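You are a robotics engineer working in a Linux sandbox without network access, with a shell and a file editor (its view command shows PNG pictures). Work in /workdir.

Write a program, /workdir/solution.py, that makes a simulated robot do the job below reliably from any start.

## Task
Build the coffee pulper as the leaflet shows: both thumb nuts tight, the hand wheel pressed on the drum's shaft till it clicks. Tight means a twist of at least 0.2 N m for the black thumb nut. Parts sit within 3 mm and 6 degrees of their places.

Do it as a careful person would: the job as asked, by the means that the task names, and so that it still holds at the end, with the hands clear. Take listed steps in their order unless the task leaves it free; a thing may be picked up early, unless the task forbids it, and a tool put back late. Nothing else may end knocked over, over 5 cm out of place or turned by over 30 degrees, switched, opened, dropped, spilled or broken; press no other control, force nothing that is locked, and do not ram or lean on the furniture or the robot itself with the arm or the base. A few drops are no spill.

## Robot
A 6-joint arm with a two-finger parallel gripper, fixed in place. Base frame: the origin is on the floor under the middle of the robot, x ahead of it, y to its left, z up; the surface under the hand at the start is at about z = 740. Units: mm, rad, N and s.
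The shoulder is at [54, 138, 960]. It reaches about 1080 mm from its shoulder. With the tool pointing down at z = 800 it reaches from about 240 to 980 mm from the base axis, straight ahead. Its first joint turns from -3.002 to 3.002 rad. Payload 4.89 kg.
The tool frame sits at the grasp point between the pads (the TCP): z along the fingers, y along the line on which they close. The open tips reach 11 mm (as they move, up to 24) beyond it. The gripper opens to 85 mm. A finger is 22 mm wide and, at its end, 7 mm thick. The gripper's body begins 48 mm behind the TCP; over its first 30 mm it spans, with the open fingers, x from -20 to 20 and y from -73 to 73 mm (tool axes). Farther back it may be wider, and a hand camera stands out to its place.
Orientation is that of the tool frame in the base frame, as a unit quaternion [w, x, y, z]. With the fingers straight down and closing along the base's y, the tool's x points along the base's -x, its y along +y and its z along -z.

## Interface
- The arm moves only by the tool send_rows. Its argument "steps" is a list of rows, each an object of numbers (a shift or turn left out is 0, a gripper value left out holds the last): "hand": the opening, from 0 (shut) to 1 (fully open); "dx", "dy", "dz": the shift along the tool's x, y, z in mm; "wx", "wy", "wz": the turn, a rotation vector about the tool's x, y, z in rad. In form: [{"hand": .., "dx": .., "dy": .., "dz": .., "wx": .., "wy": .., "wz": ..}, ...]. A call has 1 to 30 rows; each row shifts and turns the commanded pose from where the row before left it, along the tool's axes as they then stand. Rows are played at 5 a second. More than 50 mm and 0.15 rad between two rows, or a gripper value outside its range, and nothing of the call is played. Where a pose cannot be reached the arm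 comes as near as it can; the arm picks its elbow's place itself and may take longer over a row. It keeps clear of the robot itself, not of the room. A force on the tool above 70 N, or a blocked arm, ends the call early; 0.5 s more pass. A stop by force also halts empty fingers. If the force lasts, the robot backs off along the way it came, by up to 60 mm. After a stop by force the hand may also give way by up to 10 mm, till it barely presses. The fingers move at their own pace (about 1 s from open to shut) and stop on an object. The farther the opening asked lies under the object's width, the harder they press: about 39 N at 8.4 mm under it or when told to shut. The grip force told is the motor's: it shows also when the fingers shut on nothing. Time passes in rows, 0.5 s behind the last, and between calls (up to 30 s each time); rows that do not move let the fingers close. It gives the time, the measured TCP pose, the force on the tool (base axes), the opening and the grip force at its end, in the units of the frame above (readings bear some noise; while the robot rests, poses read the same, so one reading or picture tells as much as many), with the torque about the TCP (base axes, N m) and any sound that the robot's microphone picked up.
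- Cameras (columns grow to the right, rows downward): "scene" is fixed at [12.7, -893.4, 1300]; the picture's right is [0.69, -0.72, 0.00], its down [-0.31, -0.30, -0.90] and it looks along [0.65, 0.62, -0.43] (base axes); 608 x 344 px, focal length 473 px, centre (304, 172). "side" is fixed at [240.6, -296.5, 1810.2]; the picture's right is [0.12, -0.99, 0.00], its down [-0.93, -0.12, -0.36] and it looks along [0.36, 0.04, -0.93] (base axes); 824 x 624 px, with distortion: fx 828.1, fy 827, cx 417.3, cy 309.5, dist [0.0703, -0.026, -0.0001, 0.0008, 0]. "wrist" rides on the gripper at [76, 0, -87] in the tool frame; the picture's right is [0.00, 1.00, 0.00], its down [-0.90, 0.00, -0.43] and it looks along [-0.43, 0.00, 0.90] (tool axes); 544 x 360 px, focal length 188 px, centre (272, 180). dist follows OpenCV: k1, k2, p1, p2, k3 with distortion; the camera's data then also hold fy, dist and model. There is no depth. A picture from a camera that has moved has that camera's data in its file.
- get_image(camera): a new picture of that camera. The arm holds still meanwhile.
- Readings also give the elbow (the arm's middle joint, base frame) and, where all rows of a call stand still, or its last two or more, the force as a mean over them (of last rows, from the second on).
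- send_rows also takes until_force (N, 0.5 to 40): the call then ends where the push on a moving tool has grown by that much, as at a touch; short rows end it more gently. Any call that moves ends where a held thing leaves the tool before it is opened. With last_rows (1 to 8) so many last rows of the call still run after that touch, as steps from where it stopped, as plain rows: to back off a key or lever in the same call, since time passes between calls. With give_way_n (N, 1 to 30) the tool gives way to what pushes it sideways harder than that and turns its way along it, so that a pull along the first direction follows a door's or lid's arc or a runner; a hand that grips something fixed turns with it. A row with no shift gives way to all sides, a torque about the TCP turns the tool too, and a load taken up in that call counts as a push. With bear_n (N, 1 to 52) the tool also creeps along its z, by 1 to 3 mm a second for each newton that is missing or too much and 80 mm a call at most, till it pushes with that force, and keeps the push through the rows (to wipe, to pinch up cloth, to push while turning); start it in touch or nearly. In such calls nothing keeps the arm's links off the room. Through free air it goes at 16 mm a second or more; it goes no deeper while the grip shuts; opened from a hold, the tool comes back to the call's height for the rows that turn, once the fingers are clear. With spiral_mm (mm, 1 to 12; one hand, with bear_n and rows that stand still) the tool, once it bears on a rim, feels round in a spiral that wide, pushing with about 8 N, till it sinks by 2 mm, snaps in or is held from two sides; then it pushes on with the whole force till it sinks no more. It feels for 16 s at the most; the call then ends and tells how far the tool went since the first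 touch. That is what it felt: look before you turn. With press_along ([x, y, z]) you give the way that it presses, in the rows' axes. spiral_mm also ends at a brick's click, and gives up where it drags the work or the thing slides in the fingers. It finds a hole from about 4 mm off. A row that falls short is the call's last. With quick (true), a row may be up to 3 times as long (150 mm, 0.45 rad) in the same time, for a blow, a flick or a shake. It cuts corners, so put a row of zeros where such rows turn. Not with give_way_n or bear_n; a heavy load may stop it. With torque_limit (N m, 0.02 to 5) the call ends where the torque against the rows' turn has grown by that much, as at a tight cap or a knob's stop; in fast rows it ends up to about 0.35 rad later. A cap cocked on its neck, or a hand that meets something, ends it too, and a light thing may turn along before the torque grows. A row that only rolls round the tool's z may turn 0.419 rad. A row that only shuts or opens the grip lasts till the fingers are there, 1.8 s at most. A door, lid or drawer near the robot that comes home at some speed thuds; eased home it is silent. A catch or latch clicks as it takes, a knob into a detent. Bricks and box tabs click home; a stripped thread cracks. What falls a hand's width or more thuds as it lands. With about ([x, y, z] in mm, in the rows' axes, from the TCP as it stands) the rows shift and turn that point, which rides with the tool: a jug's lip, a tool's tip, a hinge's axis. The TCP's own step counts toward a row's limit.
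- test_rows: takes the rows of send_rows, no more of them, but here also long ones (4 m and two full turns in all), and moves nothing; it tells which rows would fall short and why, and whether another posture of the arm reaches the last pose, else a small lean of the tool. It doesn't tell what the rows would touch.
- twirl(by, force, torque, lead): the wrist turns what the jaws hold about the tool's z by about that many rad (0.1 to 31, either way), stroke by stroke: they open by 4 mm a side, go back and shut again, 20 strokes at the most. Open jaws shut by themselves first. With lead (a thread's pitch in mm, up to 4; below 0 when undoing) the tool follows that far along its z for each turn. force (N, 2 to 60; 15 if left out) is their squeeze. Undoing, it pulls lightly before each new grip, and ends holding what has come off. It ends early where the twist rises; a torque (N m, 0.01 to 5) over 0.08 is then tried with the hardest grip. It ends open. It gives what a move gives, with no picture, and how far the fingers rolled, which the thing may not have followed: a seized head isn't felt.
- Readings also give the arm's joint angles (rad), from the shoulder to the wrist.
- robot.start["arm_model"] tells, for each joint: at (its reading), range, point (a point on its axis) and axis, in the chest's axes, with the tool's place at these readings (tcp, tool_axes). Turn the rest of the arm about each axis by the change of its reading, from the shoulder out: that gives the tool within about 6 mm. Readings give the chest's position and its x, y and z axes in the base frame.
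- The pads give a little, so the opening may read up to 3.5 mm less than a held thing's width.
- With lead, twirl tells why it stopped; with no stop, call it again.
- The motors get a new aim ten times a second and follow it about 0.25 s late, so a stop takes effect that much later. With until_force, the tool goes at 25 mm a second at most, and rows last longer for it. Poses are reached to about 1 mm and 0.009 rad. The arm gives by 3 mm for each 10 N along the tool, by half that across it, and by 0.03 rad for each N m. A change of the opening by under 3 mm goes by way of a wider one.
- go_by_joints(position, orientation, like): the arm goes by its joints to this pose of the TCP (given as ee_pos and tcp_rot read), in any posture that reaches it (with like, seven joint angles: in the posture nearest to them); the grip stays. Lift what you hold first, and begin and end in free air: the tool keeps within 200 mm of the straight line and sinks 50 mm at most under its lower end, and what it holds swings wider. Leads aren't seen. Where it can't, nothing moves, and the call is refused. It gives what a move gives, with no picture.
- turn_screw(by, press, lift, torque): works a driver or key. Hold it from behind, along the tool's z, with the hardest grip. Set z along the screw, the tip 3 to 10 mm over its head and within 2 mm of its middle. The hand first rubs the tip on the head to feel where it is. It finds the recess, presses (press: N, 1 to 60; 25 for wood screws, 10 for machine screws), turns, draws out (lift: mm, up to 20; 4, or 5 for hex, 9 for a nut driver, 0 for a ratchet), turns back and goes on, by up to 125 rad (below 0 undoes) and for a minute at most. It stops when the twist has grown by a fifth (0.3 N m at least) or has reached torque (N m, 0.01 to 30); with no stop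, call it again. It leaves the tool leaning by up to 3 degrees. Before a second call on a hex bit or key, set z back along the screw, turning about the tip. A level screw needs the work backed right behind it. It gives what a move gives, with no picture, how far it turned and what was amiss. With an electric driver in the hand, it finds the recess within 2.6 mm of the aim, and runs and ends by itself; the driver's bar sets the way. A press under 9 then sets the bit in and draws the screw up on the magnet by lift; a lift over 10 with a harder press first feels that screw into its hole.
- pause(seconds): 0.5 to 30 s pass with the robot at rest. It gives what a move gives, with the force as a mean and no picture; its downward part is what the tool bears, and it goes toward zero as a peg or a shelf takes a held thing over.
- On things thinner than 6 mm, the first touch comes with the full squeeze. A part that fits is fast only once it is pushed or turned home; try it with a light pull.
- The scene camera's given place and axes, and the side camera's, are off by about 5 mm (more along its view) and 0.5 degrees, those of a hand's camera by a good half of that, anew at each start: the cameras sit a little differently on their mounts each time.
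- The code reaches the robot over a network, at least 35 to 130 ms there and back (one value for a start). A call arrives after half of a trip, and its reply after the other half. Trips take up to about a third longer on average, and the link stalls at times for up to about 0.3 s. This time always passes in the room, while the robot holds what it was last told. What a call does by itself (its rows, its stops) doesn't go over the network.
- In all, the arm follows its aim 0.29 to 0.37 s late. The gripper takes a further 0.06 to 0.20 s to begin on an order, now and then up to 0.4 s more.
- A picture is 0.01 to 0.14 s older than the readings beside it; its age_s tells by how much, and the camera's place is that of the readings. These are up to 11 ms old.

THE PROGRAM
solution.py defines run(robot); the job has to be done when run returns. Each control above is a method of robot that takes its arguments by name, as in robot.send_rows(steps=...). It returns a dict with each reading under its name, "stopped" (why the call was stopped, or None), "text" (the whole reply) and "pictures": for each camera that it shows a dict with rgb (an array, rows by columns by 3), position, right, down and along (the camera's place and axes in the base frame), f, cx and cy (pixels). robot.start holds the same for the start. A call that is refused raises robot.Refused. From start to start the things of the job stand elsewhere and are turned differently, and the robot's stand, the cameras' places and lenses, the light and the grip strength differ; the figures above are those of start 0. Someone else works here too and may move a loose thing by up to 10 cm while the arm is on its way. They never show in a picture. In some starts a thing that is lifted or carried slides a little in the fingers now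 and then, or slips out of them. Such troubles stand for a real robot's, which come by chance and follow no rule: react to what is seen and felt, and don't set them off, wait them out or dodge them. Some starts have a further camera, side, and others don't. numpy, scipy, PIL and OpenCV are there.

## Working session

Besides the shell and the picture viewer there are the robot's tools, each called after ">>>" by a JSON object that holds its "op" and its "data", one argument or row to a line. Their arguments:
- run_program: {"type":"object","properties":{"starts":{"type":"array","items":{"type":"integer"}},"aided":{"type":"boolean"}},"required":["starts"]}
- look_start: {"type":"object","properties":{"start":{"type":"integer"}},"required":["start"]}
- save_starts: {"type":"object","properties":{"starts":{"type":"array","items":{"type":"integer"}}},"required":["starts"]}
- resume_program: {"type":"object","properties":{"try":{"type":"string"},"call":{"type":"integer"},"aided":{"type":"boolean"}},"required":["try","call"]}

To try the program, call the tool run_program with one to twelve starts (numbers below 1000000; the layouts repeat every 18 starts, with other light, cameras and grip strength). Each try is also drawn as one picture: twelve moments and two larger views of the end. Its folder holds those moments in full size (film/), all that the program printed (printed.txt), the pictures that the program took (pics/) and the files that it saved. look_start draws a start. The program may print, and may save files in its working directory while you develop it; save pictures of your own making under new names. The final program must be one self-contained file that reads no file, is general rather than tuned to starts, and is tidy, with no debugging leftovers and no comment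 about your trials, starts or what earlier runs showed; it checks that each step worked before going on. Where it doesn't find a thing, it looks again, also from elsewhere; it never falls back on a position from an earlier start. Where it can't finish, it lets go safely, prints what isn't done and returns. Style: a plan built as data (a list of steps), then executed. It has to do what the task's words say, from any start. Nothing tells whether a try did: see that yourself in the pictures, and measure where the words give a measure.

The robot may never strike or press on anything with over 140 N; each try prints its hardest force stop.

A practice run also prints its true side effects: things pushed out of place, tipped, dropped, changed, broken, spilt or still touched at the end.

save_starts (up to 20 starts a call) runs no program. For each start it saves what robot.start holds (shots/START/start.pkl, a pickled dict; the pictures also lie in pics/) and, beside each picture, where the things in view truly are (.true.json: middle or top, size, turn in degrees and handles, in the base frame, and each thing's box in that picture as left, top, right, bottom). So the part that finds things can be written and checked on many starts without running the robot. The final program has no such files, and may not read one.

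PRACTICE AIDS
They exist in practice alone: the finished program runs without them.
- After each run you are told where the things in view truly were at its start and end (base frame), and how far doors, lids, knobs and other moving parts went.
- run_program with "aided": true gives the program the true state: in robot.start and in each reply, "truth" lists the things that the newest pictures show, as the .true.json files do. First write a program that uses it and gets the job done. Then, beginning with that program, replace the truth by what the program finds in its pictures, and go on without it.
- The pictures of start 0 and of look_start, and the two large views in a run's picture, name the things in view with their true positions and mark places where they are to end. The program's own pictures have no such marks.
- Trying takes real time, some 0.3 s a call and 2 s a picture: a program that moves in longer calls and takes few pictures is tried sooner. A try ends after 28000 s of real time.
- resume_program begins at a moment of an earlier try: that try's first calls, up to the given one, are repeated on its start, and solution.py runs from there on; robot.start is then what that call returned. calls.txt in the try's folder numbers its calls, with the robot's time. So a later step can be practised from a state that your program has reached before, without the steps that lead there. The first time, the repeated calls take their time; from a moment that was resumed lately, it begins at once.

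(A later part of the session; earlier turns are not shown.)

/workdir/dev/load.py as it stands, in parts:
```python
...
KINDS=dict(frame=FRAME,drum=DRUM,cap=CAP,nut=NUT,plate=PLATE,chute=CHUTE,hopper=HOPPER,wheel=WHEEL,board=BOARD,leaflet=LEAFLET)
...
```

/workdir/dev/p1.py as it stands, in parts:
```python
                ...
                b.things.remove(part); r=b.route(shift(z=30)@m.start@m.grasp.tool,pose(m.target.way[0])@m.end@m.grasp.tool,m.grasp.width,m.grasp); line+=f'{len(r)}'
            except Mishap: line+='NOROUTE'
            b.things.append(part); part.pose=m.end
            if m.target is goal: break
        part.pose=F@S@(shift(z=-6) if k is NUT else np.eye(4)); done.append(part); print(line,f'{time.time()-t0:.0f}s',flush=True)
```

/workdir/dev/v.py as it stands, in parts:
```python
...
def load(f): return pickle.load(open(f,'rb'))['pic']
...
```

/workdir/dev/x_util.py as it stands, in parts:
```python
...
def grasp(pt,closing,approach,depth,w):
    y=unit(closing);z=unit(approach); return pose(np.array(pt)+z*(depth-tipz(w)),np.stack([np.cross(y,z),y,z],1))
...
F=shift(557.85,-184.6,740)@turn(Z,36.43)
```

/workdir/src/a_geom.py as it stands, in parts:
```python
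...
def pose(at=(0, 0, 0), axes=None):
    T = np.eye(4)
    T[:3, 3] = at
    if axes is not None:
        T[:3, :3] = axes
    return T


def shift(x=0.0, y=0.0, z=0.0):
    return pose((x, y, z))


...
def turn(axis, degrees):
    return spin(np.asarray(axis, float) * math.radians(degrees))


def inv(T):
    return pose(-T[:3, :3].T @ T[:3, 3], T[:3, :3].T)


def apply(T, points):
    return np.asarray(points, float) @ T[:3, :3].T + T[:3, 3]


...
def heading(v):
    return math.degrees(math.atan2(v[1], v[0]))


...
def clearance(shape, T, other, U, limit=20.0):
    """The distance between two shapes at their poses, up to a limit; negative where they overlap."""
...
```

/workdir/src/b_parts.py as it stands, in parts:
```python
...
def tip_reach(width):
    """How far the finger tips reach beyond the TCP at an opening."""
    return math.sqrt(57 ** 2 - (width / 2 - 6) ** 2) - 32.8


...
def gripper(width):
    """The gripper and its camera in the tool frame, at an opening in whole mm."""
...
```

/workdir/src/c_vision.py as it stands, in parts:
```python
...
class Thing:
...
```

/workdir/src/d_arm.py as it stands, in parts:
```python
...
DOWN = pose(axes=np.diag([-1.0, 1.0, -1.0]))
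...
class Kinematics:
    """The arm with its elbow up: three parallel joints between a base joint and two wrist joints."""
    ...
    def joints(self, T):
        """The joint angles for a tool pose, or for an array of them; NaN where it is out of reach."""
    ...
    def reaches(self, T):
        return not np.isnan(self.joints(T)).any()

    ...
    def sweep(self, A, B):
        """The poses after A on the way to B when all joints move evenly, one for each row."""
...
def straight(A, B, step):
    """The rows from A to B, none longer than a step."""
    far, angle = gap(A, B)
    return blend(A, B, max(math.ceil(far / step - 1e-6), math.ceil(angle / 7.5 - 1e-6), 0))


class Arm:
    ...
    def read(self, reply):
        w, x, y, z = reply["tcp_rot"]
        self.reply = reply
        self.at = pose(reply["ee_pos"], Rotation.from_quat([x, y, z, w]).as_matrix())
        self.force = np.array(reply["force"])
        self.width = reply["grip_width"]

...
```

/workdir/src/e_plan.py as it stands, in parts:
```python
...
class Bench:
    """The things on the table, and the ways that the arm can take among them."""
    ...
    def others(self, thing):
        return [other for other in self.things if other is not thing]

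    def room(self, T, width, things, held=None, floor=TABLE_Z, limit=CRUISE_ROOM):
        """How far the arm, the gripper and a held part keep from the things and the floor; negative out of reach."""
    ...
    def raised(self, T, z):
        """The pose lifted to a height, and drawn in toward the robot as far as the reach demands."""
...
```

```bash
cd /workdir && cat > /tmp/a.py <<'E'
exec(open('/workdir/dev/load.py').read())
G=pickle.load(open('/workdir/dev/gt.pkl','rb')); L=11
st=pickle.load(open(f'/workdir/shots/{L}/start.pkl','rb')); b=Bench(Kinematics(st))
b.things=[Thing(KINDS[n],p) for n,p in G[L][1]]; F=b.things[0].pose
for lean in (-45,-30,-15,0,15,30,45,60):
  for th in (10,20,25,30,35,40):
    for f in (0,180):
        T=F@shift(z=74)@turn(X,th)@turn(Y,lean)@turn(Z,f)@DOWN@shift(z=3-tip_reach(56))
        if b.kin.reaches(T): print(lean,th,f,[(round(float(b.room(T,62,[t])),1),t.kind.name[:2]) for t in b.others(b.things[1]) if b.room(T,62,[t])<10],round(clearance(gripper(66),T,DRUM.shape,F@shift(z=74)@turn(Y,90)),1),b.kin.joints(T).round(2))
print(apply(inv(F),b.things[-1].pose[:3,3]),heading((inv(F)@b.things[-1].pose)[:3,0]))
E
python3 /tmp/a.py
```

```text
-45 10 0 [(-9.4, 'fr')] 4.0 [-0.89  1.32  0.29  0.97  1.04 -2.3 ]
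-45 10 180 [(-9.4, 'fr')] 4.0 [-0.89  1.32  0.29  0.97  1.04  0.84]
-30 10 0 [(-8.1, 'fr')] 4.9 [-0.84  1.15  0.56  1.28  1.22 -2.17]
-30 10 180 [(-8.1, 'fr')] 4.9 [-0.84  1.15  0.56  1.28  1.22  0.97]
-15 10 0 [(-6.8, 'fr')] 4.9 [-0.77  1.05  0.74  1.51  1.42 -2.07]
-15 10 180 [(-6.8, 'fr')] 4.9 [-0.77  1.05  0.74  1.51  1.42  1.07]
-15 20 0 [(-5.9, 'fr')] 5.3 [-0.75  1.26  0.31  1.14  1.49 -2.02]
-15 20 180 [(-5.9, 'fr')] 5.3 [-0.75  1.26  0.31  1.14  1.49  1.12]
0 10 0 [(-6.9, 'fr')] 4.9 [-0.7   0.98  0.87  1.7   1.64 -2.  ]
0 10 180 [(-6.9, 'fr')] 4.9 [-0.7   0.98  0.87  1.7   1.64  1.15]
0 20 0 [(-5.2, 'fr')] 5.3 [-0.68  1.15  0.54  1.37  1.71 -1.96]
0 20 180 [(-5.2, 'fr')] 5.3 [-0.68  1.15  0.54  1.37  1.71  1.18]
0 25 0 [(-3.2, 'fr')] 5.3 [-0.67  1.29  0.26  1.14  1.74 -1.94]
0 25 180 [(-3.2, 'fr')] 5.3 [-0.67  1.29  0.26  1.14  1.74  1.2 ]
15 10 0 [(-6.8, 'fr')] 4.9 [-0.62  0.95  0.99  1.87  1.88 -1.94]
15 10 180 [(-6.8, 'fr')] 4.9 [-0.62  0.95  0.99  1.87  1.88  1.2 ]
15 20 0 [(-5.9, 'fr')] 5.3 [-0.61  1.08  0.72  1.55  1.93 -1.91]
15 20 180 [(-5.9, 'fr')] 5.3 [-0.61  1.08  0.72  1.55  1.93  1.23]
15 25 0 [(-4.1, 'fr')] 5.3 [-0.6   1.17  0.54  1.38  1.96 -1.9 ]
15 25 180 [(-4.1, 'fr')] 5.3 [-0.6   1.17  0.54  1.38  1.96  1.25]
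15 30 0 [(-2.0, 'fr')] 5.0 [-0.59  1.3   0.28  1.16  1.98 -1.88]
15 30 180 [(-2.0, 'fr')] 5.0 [-0.59  1.3   0.28  1.16  1.98  1.26]
30 10 0 [(-8.1, 'fr')] 4.9 [-0.55  0.95  1.08  2.02  2.12 -1.9 ]
30 10 180 [(-8.1, 'fr')] 4.9 [-0.55  0.95  1.08  2.02  2.12  1.24]
30 20 0 [(-6.7, 'fr')] 5.3 [-0.54  1.04  0.87  1.73  2.17 -1.88]
30 20 180 [(-6.7, 'fr')] 5.3 [-0.54  1.04  0.87  1.73  2.17  1.26]
30 25 0 [(-5.1, 'fr')] 5.3 [-0.53  1.11  0.74  1.57  2.19 -1.87]
30 25 180 [(-5.1, 'fr')] 5.3 [-0.53  1.11  0.74  1.57  2.19  1.27]
30 30 0 [(-3.2, 'fr')] 5.0 [-0.53  1.18  0.59  1.4   2.21 -1.85]
30 30 180 [(-3.2, 'fr')] 5.0 [-0.53  1.18  0.59  1.4   2.21  1.29]
30 35 0 [(-1.5, 'fr')] 4.9 [-0.52  1.28  0.38  1.2   2.23 -1.84]
30 35 180 [(-1.5, 'fr')] 4.9 [-0.52  1.28  0.38  1.2   2.23  1.31]
45 10 0 [(-9.4, 'fr')] 4.0 [-0.49  0.98  1.15  2.18  2.37 -1.89]
45 10 180 [(-9.4, 'fr')] 4.0 [-0.49  0.98  1.15  2.18  2.37  1.26]
45 20 0 [(-7.0, 'fr')] 4.1 [-0.48  1.04  0.99  1.91  2.41 -1.87]
45 20 180 [(-7.0, 'fr')] 4.1 [-0.48  1.04  0.99  1.91  2.41  1.27]
45 25 0 [(-6.2, 'fr')] 4.1 [-0.48  1.08  0.9   1.76  2.42 -1.86]
45 25 180 [(-6.2, 'fr')] 4.1 [-0.48  1.08  0.9   1.76  2.42  1.28]
45 30 0 [(-4.5, 'fr')] 3.8 [-0.47  1.13  0.8   1.61  2.44 -1.85]
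45 30 180 [(-4.5, 'fr')] 3.8 [-0.47  1.13  0.8   1.61  2.44  1.29]
45 35 0 [(-3.7, 'fr')] 4.0 [-0.47  1.18  0.69  1.46  2.46 -1.83]
45 35 180 [(-3.7, 'fr')] 4.0 [-0.47  1.18  0.69  1.46  2.46  1.31]
45 40 0 [(-4.9, 'fr')] 3.9 [-0.47  1.25  0.55  1.29  2.47 -1.82]
45 40 180 [(-4.9, 'fr')] 3.9 [-0.47  1.25  0.55  1.29  2.47  1.32]
60 10 0 [(-7.7, 'fr')] -10.0 [-0.44  1.05  1.19  2.37  2.62 -1.92]
60 10 180 [(-7.7, 'fr')] 0.6 [-0.44  1.05  1.19  2.37  2.62  1.22]
60 20 0 [(-6.7, 'fr')] -10.0 [-0.44  1.07  1.1   2.12  2.65 -1.91]
60 20 180 [(-6.7, 'fr')] 0.7 [-0.44  1.07  1.1   2.12  2.65  1.23]
60 25 0 [(-6.8, 'fr')] -10.0 [-0.43  1.09  1.04  1.99  2.67 -1.9 ]
60 25 180 [(-6.8, 'fr')] 0.7 [-0.43  1.09  1.04  1.99  2.67  1.24]
60 30 0 [(-7.0, 'fr')] -10.0 [-0.43  1.12  0.98  1.86  2.68 -1.89]
60 30 180 [(-7.0, 'fr')] 0.6 [-0.43  1.12  0.98  1.86  2.68  1.25]
60 35 0 [(-7.7, 'fr')] -10.0 [-0.43  1.14  0.92  1.72  2.69 -1.88]
60 35 180 [(-7.7, 'fr')] 0.6 [-0.43  1.14  0.92  1.72  2.69  1.26]
60 40 0 [(-8.4, 'fr')] -10.0 [-0.43  1.17  0.84  1.58  2.7  -1.86]
60 40 180 [(-8.4, 'fr')] 0.6 [-0.43  1.17  0.84  1.58  2.7   1.28]
[-1.20743972e+02 -1.38153402e+02  6.24083894e-04] 153.74668995799632
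```

```bash
cd /workdir && cat > /tmp/a.py <<'E'
src=open('/workdir/dev/p1.py').read().replace("except Mishap: line+='NOROUTE'","""except Mishap:
                A,B=shift(z=30)@m.start@m.grasp.tool,pose(m.target.way[0])@m.end@m.grasp.tool; w=m.grasp.width
                print(b.kin.joints(A).round(2),b.kin.joints(B).round(2),[b.room(T,w,b.things,m.grasp) for T in (A,B)],(inv(F)@B).round(2))
                for rise in (0,25,50,80,120,170,230,300):
                    up,over=(b.raised(T,min(A[2,3],B[2,3])+rise) for T in (A,B))
                    if up is None or over is None: print(rise,up is None,over is None); continue
                    print(rise,(over-B)[:3,3].round(),[min([(round(float(b.room(T,w,[t],m.grasp,fl)),1),t.kind.name) for T in rows for t in b.things],default=None) for rows,fl in ((straight(A,up,12),740),(straight(over,B,12),740),(b.kin.sweep(up,over),790))])
""")
exec(src)
E
python3 /tmp/a.py 4 9 | grep -v -E "^[0-9]+ (drum|cap|nut|plate|chute|hopper)"
```

```text
[ 0.68  0.5   2.11  3.51  0.75 -0.52] [ 0.77  1.33  0.41  1.11  0.91 -0.47] [20.0, np.float64(7.000000000000227)] [[ -0.91  -0.    -0.42 153.52]
 [ -0.3    0.71   0.64  -9.89]
 [  0.3    0.71  -0.64  40.89]
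 [  0.     0.     0.     1.  ]]
0 [0. 0. 0.] [None, None, (-39.5, 'board')]
25 [ 0.  0. 25.] [None, (7.0, 'drum'), (-16.3, 'board')]
50 [ 0.  0. 50.] [None, (7.0, 'drum'), (-9.8, 'hopper')]
80 [ 0.  0. 80.] [None, (7.0, 'drum'), (-5.5, 'hopper')]
120 [ -7. -14. 120.] [None, (0.5, 'drum'), (-3.4, 'hopper')]
170 [ -7. -14. 170.] [None, (2.3, 'drum'), (3.7, 'hopper')]
230 [-20. -41. 230.] [(20.0, 'board'), (-1.6, 'drum'), (20.0, 'board')]
300 [-33. -68. 300.] [(20.0, 'board'), (-3.5, 'drum'), (20.0, 'board')]
4 wheel   [0.3 w18 g0.0 lean7>lean5 z902]21 [3.5 w18 g0.5 lean65>lean50 z814] 5s
[-0.81  0.87  1.77  3.45  2.17  0.5 ] [-0.81  1.3   0.36  1.11  1.3   0.41] [20.0, np.float64(6.999999999999943)] [[ -0.82   0.    -0.57 156.05]
 [ -0.     1.    -0.     0.  ]
 [  0.57  -0.    -0.82  43.93]
 [  0.     0.     0.     1.  ]]
0 [0. 0. 0.] [None, None, (-118.2, 'board')]
25 [ 0.  0. 25.] [None, (7.0, 'drum'), (-107.5, 'board')]
50 [ 0.  0. 50.] [(20.0, 'board'), (7.0, 'drum'), (-88.3, 'board')]
80 [-13.   8.  80.] [(20.0, 'board'), (0.7, 'drum'), (-53.9, 'board')]
120 [-13.   8. 120.] [(20.0, 'board'), (2.0, 'drum'), (-8.8, 'board')]
170 [-25.  16. 170.] [(20.0, 'board'), (1.1, 'drum'), (20.0, 'board')]
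230 [-51.  32. 230.] [(20.0, 'board'), (-1.8, 'drum'), (20.0, 'board')]
300 [-76.  47. 300.] [(20.0, 'board'), (-2.8, 'drum'), (20.0, 'board')]
9 wheel   [2.4 w18 g0.4 lean55>lean35 z814] 2s
```

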